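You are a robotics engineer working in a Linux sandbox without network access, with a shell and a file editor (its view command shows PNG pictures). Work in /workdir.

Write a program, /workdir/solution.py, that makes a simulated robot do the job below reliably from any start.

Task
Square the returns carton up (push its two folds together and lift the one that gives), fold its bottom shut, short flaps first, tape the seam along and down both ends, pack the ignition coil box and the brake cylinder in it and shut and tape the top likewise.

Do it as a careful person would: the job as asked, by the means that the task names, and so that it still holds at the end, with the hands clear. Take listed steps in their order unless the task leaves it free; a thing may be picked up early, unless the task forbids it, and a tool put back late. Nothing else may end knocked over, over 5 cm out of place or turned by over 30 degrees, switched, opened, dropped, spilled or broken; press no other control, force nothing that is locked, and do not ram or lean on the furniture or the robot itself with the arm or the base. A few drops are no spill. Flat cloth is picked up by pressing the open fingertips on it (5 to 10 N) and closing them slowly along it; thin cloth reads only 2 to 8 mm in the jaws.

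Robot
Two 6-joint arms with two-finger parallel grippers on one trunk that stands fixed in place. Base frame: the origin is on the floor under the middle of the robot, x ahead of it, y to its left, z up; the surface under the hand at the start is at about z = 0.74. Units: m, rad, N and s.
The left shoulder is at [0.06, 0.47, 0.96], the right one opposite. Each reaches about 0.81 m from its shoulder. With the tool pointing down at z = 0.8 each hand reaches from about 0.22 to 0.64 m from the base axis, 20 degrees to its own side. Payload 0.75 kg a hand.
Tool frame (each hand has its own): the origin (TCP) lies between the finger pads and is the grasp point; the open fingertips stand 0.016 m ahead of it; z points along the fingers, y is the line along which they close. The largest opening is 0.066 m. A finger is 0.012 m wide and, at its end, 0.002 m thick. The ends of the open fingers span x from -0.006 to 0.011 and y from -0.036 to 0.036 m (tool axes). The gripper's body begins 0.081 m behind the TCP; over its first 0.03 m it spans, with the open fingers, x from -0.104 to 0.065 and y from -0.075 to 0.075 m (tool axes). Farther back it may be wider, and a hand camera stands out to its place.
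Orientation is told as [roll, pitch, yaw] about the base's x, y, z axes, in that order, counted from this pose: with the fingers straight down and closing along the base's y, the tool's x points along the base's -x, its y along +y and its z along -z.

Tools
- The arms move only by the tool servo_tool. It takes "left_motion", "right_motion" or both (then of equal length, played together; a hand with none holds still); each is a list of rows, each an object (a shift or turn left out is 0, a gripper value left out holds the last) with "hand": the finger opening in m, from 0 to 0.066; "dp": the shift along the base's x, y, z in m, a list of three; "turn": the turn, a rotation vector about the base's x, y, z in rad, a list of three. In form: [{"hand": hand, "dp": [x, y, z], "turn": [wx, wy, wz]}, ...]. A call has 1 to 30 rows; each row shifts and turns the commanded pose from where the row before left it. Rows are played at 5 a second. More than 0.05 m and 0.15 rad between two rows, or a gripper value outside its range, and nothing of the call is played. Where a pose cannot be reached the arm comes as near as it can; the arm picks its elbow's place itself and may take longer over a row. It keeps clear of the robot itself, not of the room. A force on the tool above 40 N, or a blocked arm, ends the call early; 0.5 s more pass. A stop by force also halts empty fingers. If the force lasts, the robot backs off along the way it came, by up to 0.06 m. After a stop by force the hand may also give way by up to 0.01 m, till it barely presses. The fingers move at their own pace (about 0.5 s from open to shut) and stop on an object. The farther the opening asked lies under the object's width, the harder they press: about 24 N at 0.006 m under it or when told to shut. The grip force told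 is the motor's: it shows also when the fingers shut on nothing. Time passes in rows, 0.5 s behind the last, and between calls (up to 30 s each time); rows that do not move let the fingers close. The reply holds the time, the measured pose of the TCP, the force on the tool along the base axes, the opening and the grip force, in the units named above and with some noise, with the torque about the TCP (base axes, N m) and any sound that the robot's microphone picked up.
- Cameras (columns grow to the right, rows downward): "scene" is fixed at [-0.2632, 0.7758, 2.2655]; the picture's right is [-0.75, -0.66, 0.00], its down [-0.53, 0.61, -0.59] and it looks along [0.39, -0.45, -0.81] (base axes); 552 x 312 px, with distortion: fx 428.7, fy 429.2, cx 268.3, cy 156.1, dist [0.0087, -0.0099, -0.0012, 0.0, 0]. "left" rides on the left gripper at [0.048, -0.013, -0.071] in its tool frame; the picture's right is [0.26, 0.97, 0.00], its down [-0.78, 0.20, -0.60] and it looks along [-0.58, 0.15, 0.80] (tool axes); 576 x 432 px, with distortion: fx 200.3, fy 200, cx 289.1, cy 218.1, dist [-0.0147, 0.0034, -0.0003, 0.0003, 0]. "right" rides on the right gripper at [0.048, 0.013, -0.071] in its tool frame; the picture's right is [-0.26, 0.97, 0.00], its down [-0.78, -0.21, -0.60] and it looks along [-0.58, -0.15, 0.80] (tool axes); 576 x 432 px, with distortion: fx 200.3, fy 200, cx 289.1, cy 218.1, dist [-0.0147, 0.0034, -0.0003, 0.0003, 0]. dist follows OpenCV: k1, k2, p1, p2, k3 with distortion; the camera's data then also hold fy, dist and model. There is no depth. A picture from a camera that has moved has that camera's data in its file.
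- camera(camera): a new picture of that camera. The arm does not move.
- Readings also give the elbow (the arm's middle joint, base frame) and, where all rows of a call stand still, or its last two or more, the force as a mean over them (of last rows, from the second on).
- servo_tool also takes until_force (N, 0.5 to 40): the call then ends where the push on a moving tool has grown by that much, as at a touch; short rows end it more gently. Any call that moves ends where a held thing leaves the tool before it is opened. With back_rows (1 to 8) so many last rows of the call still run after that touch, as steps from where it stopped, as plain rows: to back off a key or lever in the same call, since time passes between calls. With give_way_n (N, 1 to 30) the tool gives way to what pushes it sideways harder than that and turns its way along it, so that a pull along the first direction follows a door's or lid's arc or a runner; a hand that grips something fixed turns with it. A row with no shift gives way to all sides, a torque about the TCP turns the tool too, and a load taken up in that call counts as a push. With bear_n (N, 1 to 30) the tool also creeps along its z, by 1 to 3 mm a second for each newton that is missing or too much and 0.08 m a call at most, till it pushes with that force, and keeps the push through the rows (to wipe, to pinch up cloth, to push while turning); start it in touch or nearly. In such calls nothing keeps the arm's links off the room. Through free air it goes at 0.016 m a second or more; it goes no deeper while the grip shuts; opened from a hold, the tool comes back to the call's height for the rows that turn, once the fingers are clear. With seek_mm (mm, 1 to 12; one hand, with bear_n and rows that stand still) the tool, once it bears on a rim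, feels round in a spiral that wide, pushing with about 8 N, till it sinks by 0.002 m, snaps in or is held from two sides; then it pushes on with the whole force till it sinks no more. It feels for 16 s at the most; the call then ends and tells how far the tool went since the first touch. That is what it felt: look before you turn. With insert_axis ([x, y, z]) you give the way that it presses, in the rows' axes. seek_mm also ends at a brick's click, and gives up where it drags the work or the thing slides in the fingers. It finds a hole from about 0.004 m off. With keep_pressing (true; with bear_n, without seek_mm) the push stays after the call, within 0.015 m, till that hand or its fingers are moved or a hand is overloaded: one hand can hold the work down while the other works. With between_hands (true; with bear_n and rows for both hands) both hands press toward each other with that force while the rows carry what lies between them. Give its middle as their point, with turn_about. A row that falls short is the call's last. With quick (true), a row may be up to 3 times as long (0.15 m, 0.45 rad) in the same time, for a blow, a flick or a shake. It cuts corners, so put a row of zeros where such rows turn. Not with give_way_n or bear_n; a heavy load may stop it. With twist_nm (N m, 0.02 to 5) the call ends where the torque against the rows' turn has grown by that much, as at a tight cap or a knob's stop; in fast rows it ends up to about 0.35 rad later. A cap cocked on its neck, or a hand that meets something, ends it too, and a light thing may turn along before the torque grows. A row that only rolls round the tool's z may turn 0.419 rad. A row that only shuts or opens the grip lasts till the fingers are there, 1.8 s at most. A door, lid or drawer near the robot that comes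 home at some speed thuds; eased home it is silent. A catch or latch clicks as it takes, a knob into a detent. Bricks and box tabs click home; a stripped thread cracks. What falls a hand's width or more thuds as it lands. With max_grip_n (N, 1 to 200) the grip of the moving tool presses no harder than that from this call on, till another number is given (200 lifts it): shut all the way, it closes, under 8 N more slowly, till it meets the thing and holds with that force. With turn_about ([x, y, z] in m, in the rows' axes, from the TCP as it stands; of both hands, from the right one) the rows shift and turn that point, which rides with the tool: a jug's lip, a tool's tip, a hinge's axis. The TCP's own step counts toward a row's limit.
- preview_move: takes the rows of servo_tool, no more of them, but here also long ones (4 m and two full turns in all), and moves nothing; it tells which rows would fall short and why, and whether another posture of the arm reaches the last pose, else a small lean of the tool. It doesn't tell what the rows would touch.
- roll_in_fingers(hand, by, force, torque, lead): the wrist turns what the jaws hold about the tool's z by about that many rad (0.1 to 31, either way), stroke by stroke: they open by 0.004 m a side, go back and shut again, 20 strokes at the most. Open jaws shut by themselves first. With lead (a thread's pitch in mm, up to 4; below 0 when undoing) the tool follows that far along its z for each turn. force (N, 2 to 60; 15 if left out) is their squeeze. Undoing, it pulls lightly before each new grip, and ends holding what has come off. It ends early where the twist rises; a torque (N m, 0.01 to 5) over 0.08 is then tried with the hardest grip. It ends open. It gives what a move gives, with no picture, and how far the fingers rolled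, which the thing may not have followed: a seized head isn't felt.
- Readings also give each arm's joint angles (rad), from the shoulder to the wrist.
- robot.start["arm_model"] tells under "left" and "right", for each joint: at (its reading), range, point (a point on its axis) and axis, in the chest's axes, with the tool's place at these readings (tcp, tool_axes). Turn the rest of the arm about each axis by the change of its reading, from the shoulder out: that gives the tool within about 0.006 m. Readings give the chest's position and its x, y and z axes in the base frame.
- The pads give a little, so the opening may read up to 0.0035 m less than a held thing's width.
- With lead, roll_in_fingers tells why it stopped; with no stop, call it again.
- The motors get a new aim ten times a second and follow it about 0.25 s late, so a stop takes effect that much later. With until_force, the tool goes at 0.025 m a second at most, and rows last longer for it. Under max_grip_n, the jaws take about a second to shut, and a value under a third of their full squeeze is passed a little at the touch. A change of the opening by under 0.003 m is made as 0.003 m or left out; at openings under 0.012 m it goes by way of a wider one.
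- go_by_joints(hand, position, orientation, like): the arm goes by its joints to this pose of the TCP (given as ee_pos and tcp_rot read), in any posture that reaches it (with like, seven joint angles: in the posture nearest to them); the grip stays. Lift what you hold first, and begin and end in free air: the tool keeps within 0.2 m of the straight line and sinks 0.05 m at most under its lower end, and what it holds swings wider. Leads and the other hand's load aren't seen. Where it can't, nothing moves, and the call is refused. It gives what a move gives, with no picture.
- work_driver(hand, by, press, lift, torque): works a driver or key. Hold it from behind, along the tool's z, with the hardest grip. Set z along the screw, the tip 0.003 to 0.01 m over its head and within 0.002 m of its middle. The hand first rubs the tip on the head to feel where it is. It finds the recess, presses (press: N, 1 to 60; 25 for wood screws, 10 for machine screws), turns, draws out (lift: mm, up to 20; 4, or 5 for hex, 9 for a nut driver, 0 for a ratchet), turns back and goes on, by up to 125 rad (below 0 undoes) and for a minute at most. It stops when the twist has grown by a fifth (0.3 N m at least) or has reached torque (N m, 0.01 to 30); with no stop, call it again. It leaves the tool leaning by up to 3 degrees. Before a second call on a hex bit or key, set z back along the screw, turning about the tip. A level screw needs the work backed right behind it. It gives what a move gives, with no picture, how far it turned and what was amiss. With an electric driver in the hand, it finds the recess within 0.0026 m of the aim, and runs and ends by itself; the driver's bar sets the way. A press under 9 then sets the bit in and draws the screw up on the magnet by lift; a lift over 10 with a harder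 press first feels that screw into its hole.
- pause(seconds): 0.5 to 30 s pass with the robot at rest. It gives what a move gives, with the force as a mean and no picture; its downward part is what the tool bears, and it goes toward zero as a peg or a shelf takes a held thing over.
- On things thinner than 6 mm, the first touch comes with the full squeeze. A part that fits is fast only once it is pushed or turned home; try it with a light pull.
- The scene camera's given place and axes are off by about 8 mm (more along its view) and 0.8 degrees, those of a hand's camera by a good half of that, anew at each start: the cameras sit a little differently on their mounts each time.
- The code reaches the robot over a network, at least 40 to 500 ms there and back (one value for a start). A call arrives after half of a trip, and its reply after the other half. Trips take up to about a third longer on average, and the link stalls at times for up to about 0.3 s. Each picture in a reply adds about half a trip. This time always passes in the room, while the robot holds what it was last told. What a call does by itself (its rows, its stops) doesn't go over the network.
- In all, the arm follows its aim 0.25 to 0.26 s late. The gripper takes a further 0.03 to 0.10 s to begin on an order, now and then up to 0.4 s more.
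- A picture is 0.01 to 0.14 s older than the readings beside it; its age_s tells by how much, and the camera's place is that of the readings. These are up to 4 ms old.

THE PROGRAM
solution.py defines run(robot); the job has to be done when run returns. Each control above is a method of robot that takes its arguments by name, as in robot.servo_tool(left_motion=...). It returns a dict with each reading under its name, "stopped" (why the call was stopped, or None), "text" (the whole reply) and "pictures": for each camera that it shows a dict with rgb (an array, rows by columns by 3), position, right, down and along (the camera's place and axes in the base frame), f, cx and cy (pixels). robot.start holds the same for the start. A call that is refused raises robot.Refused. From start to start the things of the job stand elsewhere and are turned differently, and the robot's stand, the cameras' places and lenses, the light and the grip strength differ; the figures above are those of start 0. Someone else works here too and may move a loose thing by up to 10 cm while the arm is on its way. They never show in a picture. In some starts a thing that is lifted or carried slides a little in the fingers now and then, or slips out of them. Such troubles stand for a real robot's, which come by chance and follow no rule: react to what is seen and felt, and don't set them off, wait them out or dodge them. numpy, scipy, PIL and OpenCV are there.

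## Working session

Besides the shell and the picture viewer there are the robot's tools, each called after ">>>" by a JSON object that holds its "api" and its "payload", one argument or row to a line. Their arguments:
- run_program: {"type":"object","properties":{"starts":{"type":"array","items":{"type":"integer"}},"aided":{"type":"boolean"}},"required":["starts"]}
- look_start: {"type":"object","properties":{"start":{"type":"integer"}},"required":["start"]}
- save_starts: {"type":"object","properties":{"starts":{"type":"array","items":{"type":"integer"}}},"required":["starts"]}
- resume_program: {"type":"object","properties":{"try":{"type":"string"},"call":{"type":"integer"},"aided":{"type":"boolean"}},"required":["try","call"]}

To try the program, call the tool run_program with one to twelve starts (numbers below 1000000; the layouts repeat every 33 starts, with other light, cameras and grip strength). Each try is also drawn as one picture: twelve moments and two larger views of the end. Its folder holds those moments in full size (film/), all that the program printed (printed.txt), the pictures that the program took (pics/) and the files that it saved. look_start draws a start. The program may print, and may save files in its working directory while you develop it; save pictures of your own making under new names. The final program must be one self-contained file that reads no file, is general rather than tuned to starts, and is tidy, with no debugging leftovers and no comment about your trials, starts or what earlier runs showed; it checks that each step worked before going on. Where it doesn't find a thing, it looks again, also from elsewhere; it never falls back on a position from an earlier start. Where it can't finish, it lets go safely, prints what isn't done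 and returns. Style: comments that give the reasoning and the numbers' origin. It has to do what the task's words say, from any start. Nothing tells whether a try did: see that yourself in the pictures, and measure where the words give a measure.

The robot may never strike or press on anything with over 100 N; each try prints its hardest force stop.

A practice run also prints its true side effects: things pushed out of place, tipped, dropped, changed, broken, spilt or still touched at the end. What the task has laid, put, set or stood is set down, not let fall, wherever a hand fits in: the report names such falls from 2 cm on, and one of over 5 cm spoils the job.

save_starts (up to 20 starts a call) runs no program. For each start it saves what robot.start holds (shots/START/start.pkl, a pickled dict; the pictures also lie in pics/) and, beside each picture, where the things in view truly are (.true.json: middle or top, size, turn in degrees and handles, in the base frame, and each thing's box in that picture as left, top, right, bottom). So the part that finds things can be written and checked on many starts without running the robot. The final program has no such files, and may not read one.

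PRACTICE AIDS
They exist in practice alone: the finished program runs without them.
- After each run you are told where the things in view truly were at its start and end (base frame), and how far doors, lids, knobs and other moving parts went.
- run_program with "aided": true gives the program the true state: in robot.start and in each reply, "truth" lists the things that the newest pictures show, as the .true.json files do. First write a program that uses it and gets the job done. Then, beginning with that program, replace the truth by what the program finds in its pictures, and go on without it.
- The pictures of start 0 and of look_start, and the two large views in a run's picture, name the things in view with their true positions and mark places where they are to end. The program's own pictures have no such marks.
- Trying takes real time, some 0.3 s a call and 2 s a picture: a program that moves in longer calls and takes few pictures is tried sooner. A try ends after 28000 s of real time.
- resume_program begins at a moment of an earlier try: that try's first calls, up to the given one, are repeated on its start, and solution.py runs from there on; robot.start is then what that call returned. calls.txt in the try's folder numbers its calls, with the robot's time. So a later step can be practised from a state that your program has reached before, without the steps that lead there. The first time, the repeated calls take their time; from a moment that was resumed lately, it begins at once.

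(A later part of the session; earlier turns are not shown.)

```bash
cd /workdir && cat src/p7_gun.py
```

```text
# ---------------------------------------------------------------------------------------------- the tape gun

def held(grasp):
    """The gun's frame in the tool's axes. It pivots about the line of the jaws (0: along the fingers), may lie
    shifted along its x and z, and has about 6 degrees of swing either way between the fingers."""
    pivot, x, z, swing = grasp
    R = about(Y, pivot) @ frame(-X, Z) @ about(Z, swing)
    return -R @ V(x, 0, z), R


# Only with the gun pivoted this far does the arm reach both end walls.
PIVOT = 39

# Ways of the roller's middle: y and z from the middle of the top, the slope of the handle, the push in y and z, and
# the swing that this push gives the gun. The roller touches the top at z = 0.014 and the end walls at y = 0.136;
# tape sticks from about 5 N on. The push is taken off before each corner, or the roller would jump there.
TACK = [(-.075, .03, 72, 0, 0, 0), (-.075, .014, 72, 0, -9, 0), (-.11, .014, 72, -2, -9, 3), (-.143, .014, 72, 0, 0, 0),
        (-.141, -.012, 72, 0, 0, 0), (-.138, -.022, 72, 3, -3, 0)]
UP_LEFT_WALL = [(.136, -.04, 95, -6, 0, 8), (.136, -.022, 94, -6, 2, 8), (.136, -.005, 92, -6, 2, 8)]
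HARDER = V(0, 0, 0, -1.5, 0, 1)
# The handle sinks on the way, since the blade would else meet the right edge and cut too soon.
ALONG_SEAM = [(.136, -.002, 88, -3, 2, 2), (.136, .016, 85, -2, 2, 2), (.126, .025, 80, -3, 1, 2), (.11, .023, 78, -3, 0, 2),
              (.11, .014, 78, -3, -9, 2), (.03, .014, 70, -3, -9, 3), (-.04, .014, 62, -3, -9, 5),
              (-.09, .014, 48, -3, -8, 6), (-.113, .014, 38, -3, -6, 6), (-.114, .015, 37, -2, -1, 1),
              (-.136, .018, 36, -1, 0, 0), (-.146, .006, 35, 0, 0, 0), (-.143, -.011, 35, 0, 0, 0)]
DOWN_RIGHT_WALL = [(-.137, -.011, 35, 5, 0, 0), (-.137, -.011, 35, 8, 0, -3), (-.137, -.011, 35, 10, 0, -6),
                   (-.137, -.03, 35, 10, -3, -6), (-.137, -.05, 35, 10, -3, -6)]


class Gun(Flaps):

    tilt, aside = PIVOT + 9, 0

    def set_grasp(self, grasp):
        self.grasp, (p, R) = grasp, held(grasp)
        balls = V((-.04, 0, 0, .022), (.05, 0, 0, .03), (*ROLL, .058), (.19, -.015, 0, .035), (*ROLLER, .028))
        self.load[RIGHT] = np.c_[p + balls[:, :3] @ R.T, balls[:, 3]]
        self.nose[RIGHT], self.burden[RIGHT] = p + R @ ROLLER, (4.5 * Z, p + R @ V(.11, .01, 0))

    def see_grasp(self):
        """Measures how the gun sits, in its hand's own picture and in one taken by the other hand."""
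        def solids(grasp):
            return placed(chain(self.pose(RIGHT), held(grasp)), GUN)

        self.travel(RIGHT, self.gun_at(-.075, .12, 72))
        p, R = chain(self.pose(RIGHT), held(self.grasp))
        views = [self.picture(RIGHT), self.look(LEFT, p + R @ ROLL, 80, 35, .25)]
        views[0].hidden, views[1].hidden = [], self.hiding(LEFT, loads=False)
        match = Match(views, self.gun.colours, 2)
        grasp, _ = match.best(solids, self.grasp, V(6, .01, .006, 4), V(24, 0, 0, 0))
        LOG('  see_grasp', np.round(grasp * V(1, 1e3, 1e3, 1), 1), round(match.covered(solids(grasp)).mean(), 2)); self.guntell()
        if match.covered(solids(grasp)).mean() < .3:
            raise Trouble('the tape gun does not sit in the hand as it should')
        self.set_grasp(grasp * V(1, 1, 1, 0))

    def see_gun(self):
        self.see_thing(RIGHT, self.gun, [GUN_AREA, (V(.5, -.4, 0), (.3, .45, 180))], rolls=(0, 180))

    def gun_is_home(self):
        return self.gun.roll == 0 and (abs(self.gun.spot - self.gun_place) < V(.025, .025, 12)).all()

    def gun_grasp(self):
        """Takes the handle from behind and above, more steeply if that is easier on the wrist or leaves more room.
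        Gives the grasp and the tool's pose, or None."""
        arm, room, side, choice = self.arm[RIGHT], stack(self.beside(self.gun)), 1 if self.gun.roll == 0 else -1, []
        for pivot, x in (65, .008), (75, .008), (55, .008), (88, .008), (88, .03):
            grasp = V(-pivot * side, x, .008 * side, 0)
            pose = chain(self.gun.pose(), inverse(held(grasp)))
            qs = [arm.joints(shifted(pose, Z * up)) for up in (0, .03, .06, .09)]
            if all(q is not None for q in qs) and (gap := min(self.gap(RIGHT, q, .05, room) for q in qs)) > .003:
                choice.append((min(arm.spare(pose), gap, .018 if pivot < 80 else .006), grasp, pose))
        return max(choice, key=lambda entry: entry[0])[1:] if choice else None

    def take_gun(self):
        """A gun that has fallen may have knocked the carton, or lie so close to it that the carton has to go."""
        self.park(LEFT)
        self.see_gun()
        if self.gun_place is None:
            self.gun_place = self.home_for_gun()
        elif not self.gun_is_home():
            self.see_carton()
        found = self.gun_grasp()
        if not found:
            self.carry(self.middle_spot())
            raise Trouble('there is no room to take the tape gun')
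        grasp, pose = found
        self.travel(RIGHT, shifted(pose, Z * .09), .05)
        self.to({RIGHT: shifted(pose, Z * .045)}, .015, free=True)
        self.still_there(RIGHT, self.gun)
        self.to({RIGHT: shifted(pose, Z * .005)}, .01, free=True)
        self.to({RIGHT: pose}, .003, free=True)
        self.settle([RIGHT], .003)
        self.grip({RIGHT: 0}, 5)
        if not .015 < self.width(RIGHT) < .027:  # the handle is 22 mm thick
            self.grip({RIGHT: .05})
            raise Trouble('the tape gun is not between the fingers')
        self.holding.add(RIGHT)
        del self.things[self.gun.name]
        self.by({RIGHT: Z * .12}, .012)
        self.set_grasp(V(-10, *grasp[1:]))

    def hang_gun(self):
        """Leans the hand back, which undoes the pivoting."""
        self.through({RIGHT: [(V(.4, -.61, 1.08), about(Y, -lean) @ DOWN) for lean in (self.grasp[0], -20)]}, .012)
        self.set_grasp(V(10, 0, 0, 0))

    def tilt_gun(self):
        """The gun's weight pivots it in the jaws as the hand leans. In the full grip it would go by jerks and end
        21 to 49 degrees from straight down; eased to 10 N it ends 7 to 10 degrees from it."""
        def pose(angle):
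            return V(.5, -.58, np.interp(angle, (25, 40, 70), (1.06, 1.08, 1.22))), about(Y, -angle) @ DOWN

        self.to({RIGHT: pose(20)}, .012)
        self.grip({RIGHT: 0}, max_grip_n=10)
        self.through({RIGHT: [pose(angle) for angle in np.linspace(20, self.tilt, 4)]}, .006)
        self.hold([RIGHT], 5)
        self.grip({RIGHT: 0}, max_grip_n=200)
        self.set_grasp(V(PIVOT, 0, -.008, 0))
        self.gun_aside()

    def gun_aside(self):
        self.travel(RIGHT, (V(.45, -.55, 1.15), about(Y, -self.grasp[0]) @ DOWN))

    def way_home(self, spot):
        """Poses that lay the gun down: its front is drawn back over the table, 2 cm for each cm that the hand sinks,
        so that it cannot jam. Only once it lies flatter than 45 degrees does the hand rise upright."""
        shift = np.clip(.52 - norm(spot[:2] - self.arm[RIGHT].shoulder[:2]), -.14, .04)
        places = (shift + .1, .33, 55), (shift + .1, .275, 55), (shift - .06, .19, 55), (shift / 2 - .03, .115, 44), (.004, .037, 25)
        return [chain(on_table(*spot), (V(x, 0, z), about(Y, -lean) @ DOWN)) for x, z, lean in places]

    def home_for_gun(self):
        """Where it lies, but turned a little about its middle if it points straight away from the shoulder: laying
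        it down there would take the wrist through straight."""
        def spare(spot):
            way = self.way_home(spot)
            return min(self.arm[RIGHT].spare(between(a, b, share)) for a, b in zip(way, way[1:]) for share in np.linspace(0, 1, 9))

        middle, yaw = self.gun.box()[0], self.gun.spot[2]
        spots = [V(*(middle - self.gun.bounds[0][0] * heading(yaw + a, 0))[:2], yaw + a) for a in (0, 5, -5, 10, -10, 14, -14)]
        return max(spots, key=lambda spot: min(spare(spot), .017))

    def put_gun_back(self):
        self.hang_gun()
        way = self.way_home(self.gun_place)
        self.through({RIGHT: way[:2]}, .012, free=True)
        self.through({RIGHT: way[2:]}, .008, push={RIGHT: 0 * Z})
        self.burden[RIGHT] = 0 * Z, 0 * Z
        self.settle([RIGHT], .003)
        self.by({RIGHT: -.008 * Z}, .004)
        self.let_go(RIGHT)
        self.grip({RIGHT: .05}, 4)
        self.by({RIGHT: Z * .09}, .015, free=True)
        self.gun.spot, self.gun.roll = self.gun_place, 0
        self.things[self.gun.name] = self.gun.box()

    def gun_at(self, y, z, slope, swing=0):
        """The tool's pose with the roller's middle here over the seam, and the handle rising at this slope. Tape
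        takes only within 12 mm of the seam, and past the left wall the drag carries the roller 8 mm to the far side."""
        R, x = frame(X, heading(90, -slope)), self.aside + np.interp(slope, (85, 92), (-.008, 0))
        grasp = self.grasp + V(0, 0, 0, swing)
        return chain(chain(self.top(), (V(x, y, z) - R @ ROLLER, R)), inverse(held(grasp)))

    def roll(self, rows, until=None):
        """Takes the roller along the rows, or till that sound: tape rips off the roll and snaps when it parts.
        After a mishap the tape is torn off while the left hand still holds the carton down."""
        for y, z, slope, sideways, upward, swing in rows:
            self.heard = ''
            try:
                self.to({RIGHT: self.gun_at(y, z, slope, swing)}, .005, push={RIGHT: self.top()[1] @ V(0, sideways, upward)})
            except Trouble:
                self.press({LEFT: -15 * Z})
                self.fly((1.2 * y, z + .01, slope), (1.2 * y, .04, np.clip(slope, 60, 80)), (-.21, .08, 65))
                raise
            if until and until in self.heard:
                return True

    def fly(self, *places):
        self.through({RIGHT: [self.gun_at(*place) for place in places]}, .015, free=True)

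    def lift_left(self):
        self.press({LEFT: -2 * Z})
        self.by({LEFT: V(0, .015, .06)}, .01, free=True)

    def tack(self):
        """A short piece of tape keeps the flaps shut, so that the left hand can leave the seam."""
        self.hold_flaps()
        self.fly((-.075, .04, 72))
        self.roll(TACK, until='snap')
        self.fly((-.16, 0, 72), (-.17, .08, 72))
        self.lift_left()

    def tape_seam(self):
        """One strip from 5 cm down the left wall over the top to 5 cm down the right wall, where the handle is
        raised till the blade cuts."""
        self.anchor()
        self.fly((.1, .06, 76), (.16, .035, 80), (.16, -.04, 93))
        stuck = self.roll([(.138, -.04, 95, -3, 0, 2)], until='rip')
        for more in np.arange(3)[:, None] * HARDER:
            if self.roll(UP_LEFT_WALL[:1] + more, until='rip') or stuck:
                break
        self.roll([*(UP_LEFT_WALL[1:] + more), *ALONG_SEAM, *DOWN_RIGHT_WALL])
        self.roll([(-.137, -.05, slope, 9, 0, -6) for slope in (48, 55, 62)], until='snap')
        self.fly((-.15, -.05, 55), (-.19, -.02, 60), (-.21, .08, 65))
        self.lift_left()

    def reach_to_spare(self, spot, grasp=V(PIVOT, 0, -.008, 0)):
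        """For taping the carton at this spot, and for carrying it there and away."""
        trial = copy.copy(self)
        trial.carton, trial.grasp = copy.deepcopy(self.carton), grasp
        trial.carton.state[[0, 1, 3]] = spot
        poses = [(RIGHT, trial.gun_at(*row[:3], row[5])) for row in [*(UP_LEFT_WALL + HARDER), *ALONG_SEAM, *DOWN_RIGHT_WALL][::2]]
        poses += [(RIGHT, trial.gun_at(.16, -.04, 93)), (LEFT, trial.on_seam(.08)), (LEFT, trial.on_near_flap(.04))]
        for out in (0, .05):
            poses += end_holds(trial.carton.pose()[0], spot[2], 0, 12, out).items()
        return min(self.arm[h].spare(pose) for h, pose in poses)

    def taping_spot(self):
        """The spot on the table and before the leaflet that leaves the arms the most reach to spare."""
        room = stack([*DECK, *(box for box in self.things.values() if not self.in_carton(box[0]))])

        def score(spot):
            points, spare = outline_points((*on_table(*spot), V(EDGE, END, 0))), self.reach_to_spare(spot)
            if spare < 0:
                return spare
            holds = end_holds(V(*spot[:2], self.carton.state[2]), spot[2], 0, 12, .04)
            return min(spare, box_distance(points, room).min(), points[:, 0].min() + .02 - self.table.near_edge(),
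                       self.gap(RIGHT, self.arm[RIGHT].joints(holds[RIGHT]), 0, room) + .015)

        spots = itertools.product(np.arange(.32, .41, .015), np.arange(-.21, -.15, .01), range(3, 19, 3))
        return max(map(np.array, spots), key=score)

    def bare_points(self):
        """How many points along the seam and down the ends no picture shows tape on both sides of. Tape is yellower
        than the board beside it, but not where it glares, hence the many directions."""
        p, R = self.top()
        stretches = [(Z, [(0, y, .002) for y in np.linspace(-.115, .115, 24)])]
        stretches += [(side * Y, [(0, side * END, -z) for z in (.012, .02, .028, .036)]) for side in SIDE.values()]
        taped = [np.zeros((2, len(points)), bool) for _, points in stretches]
        for (turned, elevation, y), h in itertools.product(((95, 35, .1), (110, 65, .04), (40, 62, 0), (60, 40, .08)), SIDE):
            view = self.look(h, p + R @ Y * y * SIDE[h], 180 - turned * SIDE[h], elevation, .3)
            self.park(h)
            for found, (normal, points) in zip(taped, stretches):
                across = p + (V(*points) + V(-.05, -.008, .008, .05)[:, None, None] * X) @ R.T
                yellow, shown = view.at(view.yellow, across), view.at(view.gains(cardboard, 1), across) != 0
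                if unit(view.pose[0] - across[1].mean(0)) @ R @ normal > .25:
                    found |= shown[1:3] & shown[::3] & (yellow[1:3] - yellow[::3] > .2)
            LOG('  tape', *(''.join('.:#'[int(b)] for b in t.sum(0)) for t in taped))
            if np.hstack(taped).all():
                break
        return (~np.hstack(taped).all(0)).sum()
```

```bash
cd /workdir && cat src/p3_things.py
```

```text
# ---------------------------------------------------------------------------------------------- the other things

CELL = .005


def green(view):
    return np.minimum((-.16 - view.red) / .08, (view.yellow + .05) / .1)


def red(view):
    return np.minimum((view.red - .4) / .15, (.55 - view.yellow) / .15)


def orange(view):
    """Tape is glossy, so bright and pale pixels do not speak against it."""
    glare = (view.light > np.median(view.light[view.light > 3.5]) + .1) & (view.red > -.12)
    return np.maximum(np.minimum(view.red / .2, (view.yellow - .55) / .2), glare - 1.)


def blue(view):
    return (-.15 - view.yellow) / .15


def grey(view):
    return np.minimum(-np.maximum(green(view), blue(view)), (.4 - view.red - view.yellow) / .1)


def rounded(low, high, radius):
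    """Points round a box with rounded edges."""
    ball = [unit(V(*d)) for d in itertools.product((-1, 0, 1), repeat=3) if any(d)]
    return (corners(block(V(*low) + radius, V(*high) - radius))[:, None] + radius * np.array(ball)).reshape(-1, 3)


def cylinder(start, end, radius):
    R = frame(V(*end) - start, V(.1, .2, .3))
    return np.array([V(*p) + radius * R @ heading(a, 0) for p in (start, end) for a in range(0, 360, 15)])


def placed(pose, solids):
    return [(pose[0] + points @ pose[1].T, colour) for points, colour in solids]


def on_table(x, y, yaw, height=0.):
    return V(x, y, TABLE + height), about(Z, yaw)


class Thing:
    """Lies at its spot (x, y, yaw), perhaps upside down. Its solids are told in its own frame, which is that high
    above the table."""

    def __init__(self, name, height, solids):
        self.name, self.height, self.solids, self.spot, self.roll = name, height, solids, None, 0
        self.colours = list(dict.fromkeys(colour for _, colour in solids if colour))
        points = np.vstack([points for points, _ in solids])
        self.bounds = block(points.min(0), points.max(0))

    def pose(self, spot=None):
        return chain(on_table(*(self.spot if spot is None else spot), self.height), (0 * Z, about(X, self.roll)))

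    def box(self, spot=None):
        return *chain(self.pose(spot), self.bounds[:2]), self.bounds[2]

    def plan(self, yaw):
        """Its coloured parts from above, in the cells of the table's map."""
        shape = np.zeros((81, 81), np.float32)
        for points, colour in placed(self.pose((0, 0, yaw)), self.solids):
            if colour:
                cv2.fillConvexPoly(shape, cv2.convexHull(np.int32(points[:, 1::-1] / CELL + 40.5)), 1)
        return shape

    def locate(self, views, near, span, table, others=(), rolls=(0,)):
        """Finds it within span of that spot: roughly in a plan of where the views agree on its colours, then in
        the four views that show it largest. Gives how well its colours show there, from -1 to 1."""
        def solids(spot):
            return placed(self.pose(spot), self.solids)

        match, level = Match(views, self.colours, 1, others), table.points + Z * (self.height + self.bounds[0][2])
        votes = np.array([view.at(np.max(gains, 0), level) for view, gains in zip(views, match.gains)])
        plan = np.where(table.top, votes.sum(0) / (abs(votes).sum(0) + 1), -.3)
        outside, found = (abs(table.points[..., :2] - near[:2]) > span[:2]).any(-1), []
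        for self.roll in rolls:
            yaws = near[2] + np.arange(-span[2], span[2] + 1, 10)
            scores = np.array([cv2.filter2D(plan, -1, self.plan(yaw)) - 1e6 * outside for yaw in yaws])
            k, i, j = np.unravel_index(scores.argmax(), scores.shape)
            spot = V(*table.points[i, j, :2], yaws[k])
            sizes = [abs(Match([view], self.colours, 4, others).covered(solids(spot))).sum() for view in views]
            match = Match([views[i] for i in np.argsort(sizes)[-4:]], self.colours, 1, others)
            spot, _ = match.best(solids, spot, V(.008, .008, 10), V(.008, .008, 10))
            gains = [match.covered([(points, c if c is colour else None) for points, c in solids(spot)])
                     for colour in self.colours]
            found.append((sum(g.sum() for g in gains), min(g.sum() / (abs(g).sum() + 200) for g in gains), self.roll, spot))
        _, quality, self.roll, self.spot = max(found)
        return quality


# The shapes are measured in pictures. The tape gun's frame: x along the handle to the front, y toward the roll, z
# along the roll's axis, away from the side plate on which the gun lies.
ROLL, ROLLER = V(.131, .027, 0), V(.234, -.033, 0)
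GUN = [(rounded((-.06, -.011, -.018), (.06, .011, .018), .007), red),
       (cylinder(ROLL - .024 * Z, ROLL + .026 * Z, .053), orange),
       (cylinder(ROLL + .026 * Z, ROLL + .027 * Z, .036), red),
       (V(*[ROLL + .036 * heading(a, 0) - .025 * Z for a in range(22, 159, 17)]), red),
       (cylinder(ROLLER - .026 * Z, ROLLER + .026 * Z, .012), None),
       (corners(block((.054, -.014, -.029), (.1, .04, -.026))), None),
       (V(*[(*corner, z) for corner in ((.1, -.014), (.1, .04), (.14, .04), (.24, -.02), (.24, -.04))
            for z in (-.029, -.026)]), None)]
COIL_BOX = [(corners(block((-.055, -.025, 0), (.055, .025, .055))), blue),
            (corners(block((-.04, -.013, .055), (.04, .013, .056))), None)]  # its white label
BRAKE_CYLINDER = [(np.vstack([cylinder((-x, 0, .019), (x, 0, .019), r) for x, r in ((.029, .0165), (.038, .011))]), grey),
                  (cylinder((-.046, 0, .019), (.046, 0, .019), .005), grey),
                  (corners(block((-.02, -.019, 0), (.02, .019, .005))), grey),
                  (cylinder((0, 0, .035), (0, 0, .046), .005), None)]  # barrel, pins, foot and brass nipple


class TableMap:
    """In each cell: 1 where bare table was seen, -1 where only other things were, 0 where nothing was. The top is
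    the convex hull of the table, less 15 mm for its side faces, which are green too."""

    def __init__(self, views, others=()):
        self.points = V(.1, -1.05, TABLE) + CELL * np.stack([*np.indices((180, 330)), np.zeros((180, 330))], -1)
        votes = np.array([view.at(view.gains(green, 1, [*DECK, *others]), self.points) for view in views])
        yes, no = (votes > .5).sum(0), (votes < -.5).sum(0)
        self.cells, square = np.where(yes >= 2, 1, -1 * (no >= 2)), np.ones((7, 7))
        sure = cv2.morphologyEx(np.uint8((yes >= 2) & (yes > no)), cv2.MORPH_OPEN, square)
        self.top = cv2.erode(cv2.fillConvexPoly(0 * sure, cv2.convexHull(cv2.findNonZero(sure)), 1), square) > 0

    def index(self, points):
        cell = np.clip(np.round((points - self.points[0, 0])[..., :2] / CELL), 0, V(*self.top.shape) - 1)
        return tuple(np.moveaxis(cell.astype(int), -1, 0))

    def near_edge(self):
        return self.points[(self.top[:, 130:230].mean(1) > .5).argmax(), 0, 0]

    def leaflet(self):
        """Its foot is a line 0.42 m long with table before it and beside it. It leans back by 35 degrees."""
        around = np.mgrid[-.025:.05:.01, -.245:.25:.01, :1].reshape(3, -1).T
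        signs = np.where((around[:, 0] > 0) & (abs(around[:, 1]) < .21), -1, 1)
        spot = V(.62, -.15, 0)
        for span, step in ((V(.2, .25, 30), V(.01, .025, 5)), (V(.012, .025, 5), V(.003, .005, 1))):
            xs, ys, yaws = (np.arange(*ends) for ends in zip(spot - span, spot + span + 1e-6, step))
            places = V(*itertools.product(xs, ys, [0]))
            scores = [self.cells[self.index(places[:, None] + around @ about(Z, yaw).T)] @ signs - 200 * places[:, 0]
                      for yaw in yaws]
            i, j = np.unravel_index(np.argmax(scores), np.shape(scores))
            spot = V(*places[j, :2], yaws[i])
        LOG('  leaflet foot', spot, np.max(scores) + 200 * spot[0])
        return spot


def outline_points(box):
    """Points all over a box, close enough together to tell its distance from another."""
    return box[0] + (V(*itertools.product((-1, -.5, 0, .5, 1), (-1, 0, 1), (-1, 1))) * box[2]) @ box[1].T


def leaflet_boxes(foot, half_width=.21):
    """The leaning sheet, and the plate that it stands on, with 15 mm to spare all round."""
    return {'leaflet': (*chain(on_table(*foot), (V(.097, 0, .131), about(Y, 35))), V(.004, half_width, .162)),
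            'plate': (*chain(on_table(*foot), (.1 * X, np.eye(3))), V(.11, half_width + .015, .003))}
```

```bash
cd /workdir && cat src/p4_place.py
```

```text
# ---------------------------------------------------------------------------------------------- moving and looking

PARK = {h: (V(.35, .42 * side, 1.09), DOWN) for h, side in SIDE.items()}

# Middles and spans (x, y, yaw) of the table beside the carton, within the arms' reach.
PARTS_AREA, GUN_AREA = (V(.52, .25, 0), (.28, .23, 90)), (V(.48, -.66, 0), (.23, .2, 60))


class Workplace(Hands):
    """Knows what stands around, finds clear ways through it, and takes pictures."""

    def __init__(self, robot):
        super().__init__(robot)
        self.carton, self.table, self.gun_place, self.casts = None, None, None, {}
        self.gun = Thing('tape gun', .029, GUN)
        self.coil, self.brake = Thing('ignition coil box', 0, COIL_BOX), Thing('brake cylinder', 0, BRAKE_CYLINDER)
        self.load = {h: np.zeros((0, 4)) for h in SIDE}  # balls that fill what a hand holds, in the tool's axes
        # Boxes by name. Till it is seen, the leaflet is taken to stand as near as leaves room for the flat carton.
        self.things = leaflet_boxes((.45, -.15, 0), .4)

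    def room(self, carton=True):
        boxes = [TABLE_TOP, *DECK, *self.things.values()]
        return stack(boxes + (list(zip(*self.carton.boards())) if carton and self.carton else []))

    def beside(self, thing):
        """The boxes that a hand has to keep clear of when it goes down to this thing."""
        boards = [box for box in zip(*self.carton.boards()) if box[0][2] > TABLE + .02 or not self.carton.standing]
        return [*DECK, *boards, *(box for name, box in self.things.items()
                                  if name != thing.name and not self.in_carton(box[0]))]

    def balls(self, h, q, width=None):
        middles, radii = self.arm[h].balls(q, self.width(h) if width is None else width)
        p, R = self.arm[h].true(q)
        return np.vstack([middles, p + self.load[h][:, :3] @ R.T]), np.r_[radii, self.load[h][:, 3]]

    def gap(self, h, q, width, room):
        middles, radii = self.arm[h].balls(q, width)
        return (box_distance(middles, room).min(1) - radii).min()

    def clearance(self, h, width=None, carton=True):
        """A function that tells how far the arm at joint angles q is from the room and from the other arm."""
        other = LEFT if h == RIGHT else RIGHT
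        room, (others, sizes) = self.room(carton), self.balls(other, self.joints(other))

        def gap(q):
            middles, radii = self.balls(h, q, width)
            apart = (norm(middles[:, None] - others, axis=2) - sizes).min(1) - .01
            return (np.minimum(box_distance(middles, room).min(1), apart) - radii).min()
        return gap

    def travel(self, h, pose, width=None, margin=.025):
        """Goes to the pose by the joints, by way of up to two raised poses if the direct way is not clear."""
        arm, gap = self.arm[h], self.clearance(h, None if width is None else max(width, self.width(h)))
        start, goal = self.q[h], arm.joints(pose)
        if goal is None:
            raise Trouble(f'the {h} hand cannot reach {np.round(pose[0], 2)}')
        ends = [(arm.true(q)[0], gap(q)) for q in (start, goal)]

        def clear(a, b):  # near an end the way may be as tight as the end itself
            return all(gap(q) > min(margin, *(g - .003 + .2 * norm(arm.true(q)[0] - p) for p, g in ends))
                       for q in self.sweep(h, a, b))

        def raised(pose):
            poses = [shifted(backed(pose, back), Z * up + Y * SIDE[h] * out)
                     for back, up, out in itertools.product((0, .06), (0, .06, .13, .22), (0, .12))]
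            return [q for q in map(arm.joints, poses[1:] + [PARK[h]])
                    if q is not None and gap(q) > margin and arm.strain(q, self.burden[h][0][2]) < 1.34]

        ways = [[start, goal]]
        if not clear(start, goal):
            firsts = [start] + [q for q in raised(self.aim[h]) if clear(start, q)]
            lasts = [goal] + [q for q in raised(pose) if clear(q, goal)]
            park = arm.joints(PARK[h])
            ways = [[start, a, *c, b, goal] for a in firsts for b in lasts for c in ([], [park])]
            ways.sort(key=lambda way: norm(np.diff(way, axis=0) * V(2, 2, 2, 1, 1, .5), axis=1).sum())
        for way in ways:
            if all(clear(a, b) for a, b in zip(way[1:-2], way[2:-1])):
                path = [q for a, b in zip(way, way[1:]) if a is not b for q in self.sweep(h, a, b)]
                return self.play({h: [arm.true(q) for q in path + [goal]]},
                                 grip=None if width is None else {h: width}, free=True)
        raise Trouble(f'no clear way for the {h} hand to {np.round(pose[0], 2)}')

    def park(self, *hands):
        for h in hands:
            if norm(self.aim[h][0] - PARK[h][0]) > .01:
                self.travel(h, PARK[h], 0)

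    def let_go(self, h):
        self.holding.discard(h)
        self.load[h], self.nose[h], self.burden[h] = np.zeros((0, 4)), Z * TIP, (0 * Z, 0 * Z)

    def retreat(self):
        """After a mishap: takes the pushes off and draws the hands back and up, as far as they can go."""
        for h in SIDE:
            with contextlib.suppress(Trouble):
                self.to({h: self.pose(h)}, .01, push={h: 0 * Z})
            if self.width(h) < .01:
                self.let_go(h)
        for h in SIDE:
            for back, up in ((0, .12), (0, .06)) if h in self.holding else ((.03, .1), (.07, .04), (.04, 0)):
                with contextlib.suppress(Trouble):
                    self.to({h: shifted(backed(self.aim[h], back), Z * up)}, .015, free=True)
                    break
        for h in [h for h in SIDE if h not in self.holding]:
            with contextlib.suppress(Trouble):
                self.park(h)

    def hiding(self, camera, loads=True):
        """Boxes that hold the parts of the arms that the camera may see."""
        boxes = []
        for h, arm in self.arm.items():
            q, (p, R), spare = self.joints(h), self.pose(h), .001 if h == camera else .008
            parts = [((0, s * (self.width(h) / 2 + half[1] - .003), z), half) for s in (1, -1) for z, half in (
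                (.008, (.011, .005, .01)), (-.01, (.017, .009, .01)), (-.03, (.025, .013, .011)), (-.06, (.03, .016, .02)))]
            parts += [(ball[:3], [.85 * ball[3]] * 3) for ball in self.load[h] if loads]
            if h != camera:
                parts += [((0, 0, -.096), (.024, .077, .017)), ((-.02, 0, -.15), (.085, .035, .075))]
                _, _, elbow, wrist = arm.links(q)
                boxes += [((a + b) / 2, frame(b - a, V(.1, .2, 1)), V(.05, .05, norm(b - a) / 2 + .04))
                          for a, b in ((elbow, wrist), (arm.shoulder, elbow))]
            boxes += [(p + R @ V(*middle), R, V(*half) + spare) for middle, half in parts]
        return boxes

    def picture(self, camera):
        view = View(self.call('camera', camera=camera)['pictures'][camera], self.casts.get(camera))
        view.hidden, self.casts[camera] = self.hiding(camera), view.cast
        if camera in SIDE:
            view.hand, view.q = camera, self.joints(camera)
            p, R = self.arm[camera].told(view.q)
            view.mount = R.T @ (view.pose[0] - p), R.T @ view.pose[1]
            view.pose = self.arm[camera].camera(view.q, view.mount)
        return view

    def viewpoints(self, h, target, distances, elevations, azimuths=range(0, 360, 30)):
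        """Joint angles, clear of everything, that put the target in the half of the picture that the fingers
        leave free: that is 5 degrees off the tool's axis, seen from the camera."""
        gap, out = self.clearance(h, 0), []
        for distance, elevation, azimuth, roll in itertools.product(distances, elevations, azimuths, range(0, 360, 40)):
            R = frame(-heading(azimuth, elevation), heading(azimuth + 90, 0)) @ about(Z, roll) @ about(Y, 5)
            q = self.arm[h].joints((target + distance * heading(azimuth, elevation) - R @ V(.048, 0, -.071), R))
            if q is not None and q[4] > .3 and .6 < q[2] < 2.6 and q[1] > -.8 and abs(q[5]) < 2.7 and abs(q[3]) < 1.8 and gap(q) > .04:
                out.append(q)
        return out

    def look(self, h, target, azimuth, elevation, distance):
        """A picture from about this direction."""
        if h in self.holding:
            raise Trouble(f'the {h} hand is not free')
        choice = self.viewpoints(h, target, (distance, distance + .08), (elevation - 10, elevation, elevation + 12),
                                 azimuth + V(-50, -25, 0, 25, 50))
        choice = choice or self.viewpoints(h, target, (distance, distance + .15), (35, 50, 65))
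        wish = target + distance * heading(azimuth, elevation)

        def cost(q):
            p, R = self.arm[h].true(q)
            return 10 * norm(p + R @ V(.048, 0, -.071) - wish) + .3 * norm(q - self.q[h]) + abs(R[2, 1])

        for q in sorted(choice, key=cost)[:4]:
            with contextlib.suppress(Trouble):
                self.travel(h, self.arm[h].true(q), 0)
                return self.picture(h)
        raise Trouble(f'the {h} hand cannot look at {np.round(target, 2)}')

    def locate(self, thing, views, near, span, **options):
        others = [*DECK, *self.things.values(), *zip(*self.carton.boards())]
        return thing.locate(views, near, span, self.table, others, **options)

    def find(self, h, thing, near, span, distance, **options):
        """Two pictures from above, and more from other sides while those do not show the thing."""
        self.things.pop(thing.name, None)
        views, toward = [], np.degrees(math.atan2(*(self.arm[h].shoulder[:2] - near[:2])[::-1]))
        for azimuths in ((-45, 45), (-100, 100)):
            views += [self.look(h, thing.box(near)[0], toward + azimuth, 62, distance) for azimuth in azimuths]
            quality = self.locate(thing, views, near, span, **options)
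            LOG('  find', thing.name, thing.spot, round(quality, 2))
            if quality > .4:
                self.things[thing.name] = thing.box()
                return True
        thing.spot = None
        return False

    def see_thing(self, h, thing, areas, **options):
        """Measures it from near by: where it was last seen, else wherever it shows in one of the areas."""
        for area in [None, *areas]:
            if area:
                self.find(h, thing, *area, .42, **options)
            if thing.spot is not None and self.find(h, thing, thing.spot, (.1, .1, 30), .26, **options):
                return
        raise Trouble(f'the {thing.name} is not found')

    def still_there(self, h, thing):
        """A last look from just above it, as someone may have moved it meanwhile."""
        others = [box for name, box in self.things.items() if name != thing.name]
        view = self.picture(h)
        gains = Match([view], thing.colours, 2, others).covered(placed(thing.pose(), thing.solids))
        quality = gains.sum() / (abs(gains).sum() + 50)
        LOG('  still there', thing.name, round(quality, 2), round(abs(gains).sum()))
        if quality < .3 and abs(gains).sum() > 100:
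            raise Trouble(f'the {thing.name} has been moved')

    def find_flat_carton(self, lean):
        """Looks from above in three ways, with the arms out of the fixed camera's way."""
        self.park(*SIDE)
        views = [self.picture('scene'), self.picture(LEFT)]
        for place, pitch in ((V(.3, -.17, 1.13), 0), (V(.33, -.2, 1.13), -22)):
            self.travel(RIGHT, (place, about(X, lean) @ about(Y, pitch) @ DOWN))
            views.append(self.picture(RIGHT))
        self.carton = Carton(.38, -.2, 0)
        self.carton.search(Match(views, [cardboard], 4, DECK), (.2, .25, 40))

    def calibrate(self):
        """Finds each arm's errors from ten pictures of the flat carton, taken in postures as unlike as can be.
        That brings the hands from 2 to 6 degrees off to within about 2 mm. Gives the pictures."""
        views = []
        for h in (RIGHT, LEFT):
            choice = np.array(self.viewpoints(h, self.carton.pose()[0], (.27, .35, .46), (48, 62, 78)))
            choice, weights = choice[[self.arm[h].true(q)[0][2] > .9 for q in choice]], V(1.5, 1.5, 1.5, 1.5, 1.5, .7)
            chosen = [choice[norm(choice - self.q[h], axis=1).argmin()]]
            while len(chosen) < 10:
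                chosen.append(choice[norm((choice[:, None] - chosen) * weights, axis=2).min(1).argmax()])
            while chosen:
                q = chosen.pop(int(np.argmin(norm(chosen - self.q[h], axis=1))))
                self.travel(h, self.arm[h].true(q))
                views.append(self.picture(h))
            self.park(h)

        def scene(x):
            state, errors = self.carton.state.copy(), dict(zip(SIDE, x[3:].reshape(2, -1)))
            state[[0, 1, 3]] = x[:3]
            return self.carton.boards(state), [self.arm[v.hand].camera(v.q, v.mount, errors[v.hand]) for v in views]

        x, hits = track(views, scene, np.r_[self.carton.state[[0, 1, 3]], np.zeros(36)],
                           np.r_[.03, .03, 6, Arm.SPREAD, Arm.SPREAD], (36, 28, 20, 14, 8, 5, 3, 3))
        LOG('calib', [(int(h.sum()), len(h)) for h in hits], x[:3], *np.round(x[3:].reshape(2, -1) * 1000).astype(int))
        if sum(h.sum() < .5 * len(h) for h in hits) > 1:
            raise Trouble('the flat carton is not found')
        self.carton.state[[0, 1, 3]] = x[:3]
        for h, error in zip(SIDE, x[3:].reshape(2, -1)):
            self.arm[h].error = error
            self.aim[h] = self.arm[h].true(self.q[h])
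        for view in views:
            view.pose = self.arm[view.hand].camera(view.q, view.mount)
        return views

    def survey(self, views):
        """Maps the table, and finds the leaflet and where things lie that the hands must keep clear of."""
        views = views + [self.look(h, V(x, y, TABLE), azimuth, 58, .42) for h, x, y, azimuth in (
            (LEFT, .35, .25, 110), (LEFT, .5, .3, 200), (LEFT, .65, .2, 160), (RIGHT, .55, -.35, 215),
            (RIGHT, .45, -.65, 90), (RIGHT, .6, -.65, 170))]
        self.things = leaflet_boxes(TableMap(views).leaflet())
        self.table = TableMap(views, self.things.values())
        for h, thing, area in ((RIGHT, self.gun, GUN_AREA), (LEFT, self.coil, PARTS_AREA), (LEFT, self.brake, PARTS_AREA)):
            quality = self.locate(thing, views, *area)
            LOG('  survey', thing.name, thing.spot, round(quality, 2))
            if quality < .4 and not self.find(h, thing, *area, .42):
                raise Trouble(f'the {thing.name} is not found')
            self.things[thing.name] = thing.box()
        self.park(*SIDE)
```

```bash
cd /workdir && cat src/p1_arm.py
```

```text
import contextlib
import copy
import functools
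import itertools
import math
import re

import cv2
import numpy as np
from scipy.ndimage import map_coordinates
from scipy.optimize import minimize
from scipy.spatial.transform import Rotation

# ---------------------------------------------------------------------------------------------- geometry

rad, norm = np.radians, np.linalg.norm


def V(*values):
    return np.array(values, float)


X, Y, Z = np.eye(3)
DOWN = np.diag([-1., 1, -1])  # the tool's axes at roll = pitch = yaw = 0


def unit(v):
    return v / norm(v)


def turn(w):
    return cv2.Rodrigues(np.array(w, float))[0]


def turn_between(A, B):
    return Rotation.from_matrix(B @ A.T).as_rotvec()


def about(axis, degrees):
    return turn(axis * rad(degrees))


def heading(azimuth, elevation):
    """The unit vector with these angles in degrees: azimuth from x toward y, elevation upward."""
    a, e = rad(azimuth), rad(elevation)
    return V(math.cos(a) * math.cos(e), math.sin(a) * math.cos(e), math.sin(e))


def frame(z, x):
    """Axes with this z, and with an x as near to the given one as can be."""
    z = unit(z)
    x = unit(x - z * (x @ z))
    return np.column_stack([x, np.cross(z, x), z])


def between(a, b, share):
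    """A pose is a pair (place, axes)."""
    return a[0] + (b[0] - a[0]) * share, turn(turn_between(a[1], b[1]) * share) @ a[1]


def shifted(pose, shift):
    return pose[0] + shift, pose[1]


def backed(pose, distance):
    return shifted(pose, -distance * pose[1][:, 2])


def chain(a, b):
    return a[0] + a[1] @ b[0], a[1] @ b[1]


def inverse(pose):
    return -pose[1].T @ pose[0], pose[1].T


def steps_needed(a, b, shift, angle):
    return int(max(norm(b[0] - a[0]) / shift, norm(turn_between(a[1], b[1])) / angle)) + 1


def stack(rows):
    return tuple(np.array(column) for column in zip(*rows))


def block(low, high):
    return (V(*low) + high) / 2, np.eye(3), (V(*high) - low) / 2


def corners(box):
    return box[0] + (V(*itertools.product((-1, 1), repeat=3)) * box[2]) @ box[1].T


def box_distance(points, boxes):
    """From each point to each box. Boxes are (middles, axes, half sizes)."""
    middle, axes, half = boxes
    out = abs(np.einsum('nbi,bij->nbj', points[:, None] - middle, axes)) - half
    return norm(np.maximum(out, 0), axis=2) + np.minimum(out.max(2), 0)


class Trouble(Exception):
    """A step did not work and may be tried again; the text says why."""


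class GiveUp(Exception):
    """A step has been tried as often as is worth while."""


# ---------------------------------------------------------------------------------------------- one arm

LEFT, RIGHT = 'left', 'right'
SIDE = {LEFT: 1, RIGHT: -1}
TIP, OPEN = .016, .066
# Link lengths and joint ranges as in robot.start['arm_model']. The third of the seven readings never moves.
UPPER, UPPER_BEND, FORE, HAND = math.hypot(.3, .05955), math.atan2(.05955, .3), .3, .1999
Q_MIN, Q_MAX = V(-3.054, -1.815, .035, -3.054, -1.832, -3.054), V(3.054, 1.221, 3.106, 3.054, 2.199, 3.054)


class Arm:
    """Kinematics. 'Told' poses are what the motors say; true ones include the errors found by calibrate()."""

    # How large the errors may be: joint zeros, shoulder shift and tilt, camera shift and turn on its mount.
    SPREAD = V(.012, .012, .012, .04, .02, .05, *[.004] * 3, *[.005] * 3, *[.005] * 3, *[.007] * 3)

    STIFFNESS = V(140, 280, 280, 110, 130, 50)  # N m a rad, from the forces read at known lags

    def __init__(self, hand):
        self.side = SIDE[hand]
        self.shoulder = V(.06, .47 * self.side, .96)
        self.error = np.zeros(18)

    def links(self, q):
        """The told TCP, tool axes, elbow and wrist."""
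        m = -self.side
        base = turn(Z * m * q[0])
        elbow = self.shoulder + base @ V(math.sin(q[1] + UPPER_BEND), 0, math.cos(q[1] + UPPER_BEND)) * UPPER
        fore = base @ turn(Y * (q[1] + q[2]))
        wrist = elbow + fore[:, 2] * FORE
        R = fore @ turn(Z * m * q[3]) @ turn(Y * q[4]) @ turn(Z * m * q[5])
        return wrist + R[:, 2] * HAND, R, elbow, wrist

    def told(self, q):
        return self.links(q)[:2]

    def true(self, q, error=None):
        e = self.error if error is None else error
        p, R = self.told(q + e[:6])
        tilt = turn(e[9:12])
        return self.shoulder + e[6:9] + tilt @ (p - self.shoulder), tilt @ R

    def camera(self, q, mount, error=None):
        e = self.error if error is None else error
        p, R = self.true(q, e)
        return p + R @ (mount[0] + e[12:15]), R @ turn(e[15:18]) @ mount[1]

    def joints(self, pose, margin=1):
        """The readings that put the tool truly at this pose, or None; with margin 0 right up to the arm's limits.
        The wrist always stays bent the way it starts, as the servo cannot pass through a straight wrist."""
        m, back = -self.side, turn(-self.error[9:12])
        R = back @ pose[1]
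        w = back @ (pose[0] - self.shoulder - self.error[6:9]) - R[:, 2] * HAND
        d = norm(w)
        if not .1 < d < UPPER + FORE - .003 * margin:
            return None
        swing, slope = math.atan2(w[1], w[0]), math.atan2(math.hypot(w[0], w[1]), w[2])
        upper = slope - math.acos((UPPER ** 2 + d ** 2 - FORE ** 2) / (2 * UPPER * d))
        fore = slope + math.acos((FORE ** 2 + d ** 2 - UPPER ** 2) / (2 * FORE * d))
        W = (turn(Z * swing) @ turn(Y * fore)).T @ R
        q = V(m * swing, upper - UPPER_BEND, fore - upper + UPPER_BEND, m * math.atan2(W[1, 2], W[0, 2]),
              math.acos(np.clip(W[2, 2], -1, 1)), m * math.atan2(W[2, 1], -W[2, 0])) - self.error[:6]
        return q if np.minimum(q - Q_MIN, Q_MAX - q).min() > .025 * margin - .005 and q[4] > .08 * margin else None

    def spare(self, pose):
        """By how much the pose is within reach; a joint's 0.1 rad count as 0.01 m."""
        q = self.joints(pose)
        if q is None:
            return -1
        return min(UPPER + FORE - norm(self.links(q + self.error[:6])[3] - self.shoulder), *np.r_[q - Q_MIN, Q_MAX - q, q[4]] / 10)

    def reaches(self, q):
        """How far out from the shoulder the elbow, the wrist and the TCP are."""
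        p, _, elbow, wrist = self.links(q)
        return (np.array([elbow, wrist, p]) - self.shoulder) @ heading(np.degrees(-self.side * q[0]), 0)

    def strain(self, q, weight=0):
        """The moment about the shoulder, in kg m, of the arm's own weight and of a load in N. The motor lifts
        1.36 briskly and 1.46 only slowly; beyond that the arm stays behind till the call is stopped."""
        return self.reaches(q) @ V(.8, 1.2, .4 + weight / 10)

    def give(self, q):
        """How far each joint sags below its command and how far friction lets it trail (rad). Both grow with
        the weight's lever; the factors are a fit of readings against commands in free air."""
        (e, w, t), lever = self.reaches(q), self.strain(q)
        sag = V(0, .0223 * lever, .0168 * (w - e + .4 * (t - e)), 0, .0075 * (t - w), 0)
        return sag, V(.0028, .003 + .0127 * abs(lever), .0071, .0023, .0033, 0)

    def yielding(self, q, force, point):
        """How far the joints' springs bend when the tool pushes with this force at this point of its own."""
        def place(q):
            p, R = self.told(q)
            return p + R @ point
        return (np.array([place(q + 1e-4 * d) for d in np.eye(6)]) - place(q)) @ force / 1e-4 / self.STIFFNESS

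    def balls(self, q, width):
        """Balls (middles, radii) that fill the gripper and the forearm."""
        p, R = self.true(q)
        _, _, elbow, wrist = self.links(q + self.error[:6])
        rows = [(0, s * (width / 2 + y), z, r) for s in (1, -1)
                for y, z, r in ((0, .010, .006), (.003, -.004, .011), (.007, -.024, .018), (.01, -.055, .027))]
        rows += [(0, y, -.096, .022) for y in (-.056, -.02, .02, .056)] + [(0, 0, z, .04) for z in (-.13, -.17, -.21)]
        rows += [(-.045, 0, -.122, .034), (-.075, 0, -.122, .034), (.048, -.013 * self.side, -.09, .022)]
        rows = np.array(rows)
        fore = np.linspace(wrist, elbow, 7)[1:]
        return np.vstack([p + rows[:, :3] @ R.T, fore]), np.r_[rows[:, 3], [.045] * 6]


# ---------------------------------------------------------------------------------------------- both arms

class Hands:
    """Moves the tools along true poses. The servo takes steps from its last command, so that command is kept
    here (sent), beside the pose that is wanted (aim). The joints are springs: the lag of the tool behind its
    aim tells how hard it presses, about 1.2 N a mm downward and 0.6 N a mm sideways."""

    def __init__(self, robot):
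        self.robot, self.reply = robot, robot.start
        self.arm = {h: Arm(h) for h in SIDE}
        self.q, self.lead, self.sent, self.aim, self.push, self.heard = {}, {}, {}, {}, {}, ''
        self.holding = set()  # the hands that are meant to have something between their fingers
        self.nose = {h: Z * TIP for h in SIDE}  # the point that pushes, in the tool's axes
        self.burden = {h: (0 * Z, 0 * Z) for h in SIDE}  # the force that bears a held thing, and its middle
        for h in SIDE:
            self.take_over(h)

    def joints(self, h):
        return np.delete(self.reply[h + '_joint angles'], 2)

    def pose(self, h):
        return self.arm[h].true(self.joints(h))

    def width(self, h):
        return self.reply[h + '_width']

    def lag(self, h):
        return self.pose(h)[0] - self.aim[h][0]

    def take_over(self, h, stopped=False):
        """Goes on from where the arm is. A stop sets the command there too; else it lies above by the sag."""
        arm, q = self.arm[h], self.joints(h)
        self.q[h], self.aim[h], self.lead[h], self.push[h] = q, self.pose(h), np.zeros(6), np.zeros(3)
        self.sent[h] = arm.told(q if stopped else q - arm.give(q)[0])

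    def call(self, tool, **arguments):
        reply = getattr(self.robot, tool)(**arguments)
        if tool != 'camera':  # a picture comes without readings
            self.reply, self.heard = reply, self.heard + reply['text']
        return reply

    def commands(self, h, path, push):
        """For each pose the command that gets the tool there against sag and friction, while its push goes
        evenly over into the given one."""
        arm, q, lead, out = self.arm[h], self.q[h], self.lead[h], []
        margin = arm.joints(self.aim[h]) is not None  # an arm that has got to its limits must be let out again
        for pose, force in zip(path, np.linspace(self.push[h], push, len(path) + 1)[1:]):
            new = arm.joints(pose, margin)
            if new is None or abs(new - q).max() > 1.2:
                raise Trouble(f'the {h} hand cannot reach {np.round(pose[0], 2)}')
            sag, friction = arm.give(new)
            q, lead = new, np.clip(lead + 6 * (new - q), -friction, friction)
            bend = sum(arm.yielding(q, *load) for load in ((force, self.nose[h]), self.burden[h]) if load[0].any())
            out.append((arm.told(q + lead - sag + bend), q, lead, pose, force))
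        return out

    def send(self, commands, grip, options):
        """Sends the commands as rows within the servo's limits. The servo also stops where it thinks that a held
        thing has left the fingers; if they only brushed something or still hold it, both hands go on."""
        rows, before = [dict(self.sent)], dict(self.sent)
        for i in range(len(next(iter(commands.values())))):
            last = rows[-1]
            n = max(steps_needed(last[h], commands[h][i], .048, .145) for h in commands)
            rows += [{h: between(last[h], commands[h][i], (k + 1) / n) for h in commands} for k in range(n)]
        for first in range(1, len(rows), 30):
            motions = {h + '_motion': [] for h in commands}
            for row, h in itertools.product(rows[first:first + 30], commands):
                motions[h + '_motion'].append({'dp': (row[h][0] - self.sent[h][0]).tolist(),
                                               'turn': turn_between(self.sent[h][1], row[h][1]).tolist()})
                self.sent[h] = row[h]
            for h in grip if first == 1 else ():
                motions[h + '_motion'][0]['hand'] = float(grip[h])
            widths = {h: self.width(h) for h in self.holding}
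            reply = self.call('servo_tool', **motions, **options)
            if reply['stopped'] or 'as far as the arm can' in reply['text']:
                kept = dict(self.aim), dict(self.push)
                for h in SIDE if reply['stopped'] else commands:
                    self.take_over(h, bool(reply['stopped']))
                left = re.search(r'row (\d+) \((\w+) hand\): the held thing left', reply['stopped'] or '')
                if not left or any(self.width(h) < max(widths[h] - .005, .012) for h in widths):
                    raise Trouble(f"a move was cut short ({reply['stopped'] or 'out of reach'})")
                self.aim, self.push = kept
                rest = rows[min(first + int(left[1]) - 1, len(rows) - 1):]
                return self.send({h: [row.get(h, before[h]) for row in rest] for h in SIDE}, {}, options)

    def play(self, paths, grip=None, push=None, free=False, **options):
        """Plays the hands' paths in step. free says that they end touching nothing, so that what lag is left
        can be taken out of the next command."""
        count = max(map(len, paths.values()))
        push = {h: np.zeros(3) if free else self.push[h] for h in paths} | (push or {})
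        plans = {h: self.commands(h, path + path[-1:] * (count - len(path)), push[h]) for h, path in paths.items()}
        self.send({h: [entry[0] for entry in plan] for h, plan in plans.items()}, grip or {}, options)
        for h, plan in plans.items():
            _, self.q[h], self.lead[h], self.aim[h], self.push[h] = plan[-1]
        for h in paths if free else ():
            off = turn_between(self.aim[h][1], self.pose(h)[1])
            self.sent[h] = self.sent[h][0] + .7 * self.lag(h), turn(.7 * off) @ self.sent[h][1]

    def through(self, ways, step=.03, **options):
        """Straight lines through each hand's poses, at most step a row."""
        paths = {h: [self.aim[h]] for h in ways}
        for i in range(max(map(len, ways.values()))):
            ends = {h: (paths[h][-1], way[min(i, len(way) - 1)]) for h, way in ways.items()}
            n = max(steps_needed(a, b, step, min(.12, 8 * step)) for a, b in ends.values())
            for h, (a, b) in ends.items():
                paths[h] += [between(a, b, (k + 1) / n) for k in range(n)]
        self.play({h: path[1:] for h, path in paths.items()}, **options)

    def to(self, poses, step=.03, **options):
        self.through({h: [pose] for h, pose in poses.items()}, step, **options)

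    def by(self, shifts, step=.03, **options):
        self.to({h: shifted(self.aim[h], shift) for h, shift in shifts.items()}, step, **options)

    def hold(self, hands, rows=2, **options):
        self.play({h: [self.aim[h]] * rows for h in hands}, **options)

    def grip(self, widths, rows=3, **options):
        self.hold(widths, rows, grip=widths, **options)

    def press(self, push, rows=4):
        self.hold(push, rows, push=push)

    def touch(self, hands, direction=-Z, reach=.015):
        """Goes on in short steps till each tool stays behind, and makes that place its aim."""
        free = {h: self.lag(h) @ direction for h in hands}
        for _ in range(round(reach / .0025)):
            self.by({h: .0025 * direction for h in free})
            for h in [h for h in free if self.lag(h) @ direction < free[h] - .003]:
                self.aim[h] = shifted(self.aim[h], direction * (self.lag(h) @ direction))
                self.q[h] = self.arm[h].joints(self.aim[h])
                del free[h]
            if not free:
                return
        raise Trouble('a hand met nothing where it should have touched')

    def settle(self, hands, within=.001):
        """Takes out what lag friction has left in free air."""
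        for _ in range(4):
            if max(norm(self.lag(h)) for h in hands) > within:
                self.hold(hands, 1, free=True)

    def sweep(self, h, start, end):
        """Joint angles on the straight way from start to end, one for each row. An arm that is nearly stretched
        or near the end of its strength goes slowly, as it would else be stopped for force in free air."""
        qs, told, share = [start], self.arm[h].told, 0
        while share < 1:
            strain = self.arm[h].strain(qs[-1], self.burden[h][0][2])
            step = min(np.interp(qs[-1][2], (.55, .9), (.025, .13)), np.interp(strain, (1.3, 1.38), (.13, .02)))
            step /= abs(end - start).max() + 1e-6
            while steps_needed(told(qs[-1]), told(q := start + min(share + step, 1) * (end - start)), .04, .135) > 1:
                step *= .85
            qs.append(q)
            share += step
        return qs[1:]
```

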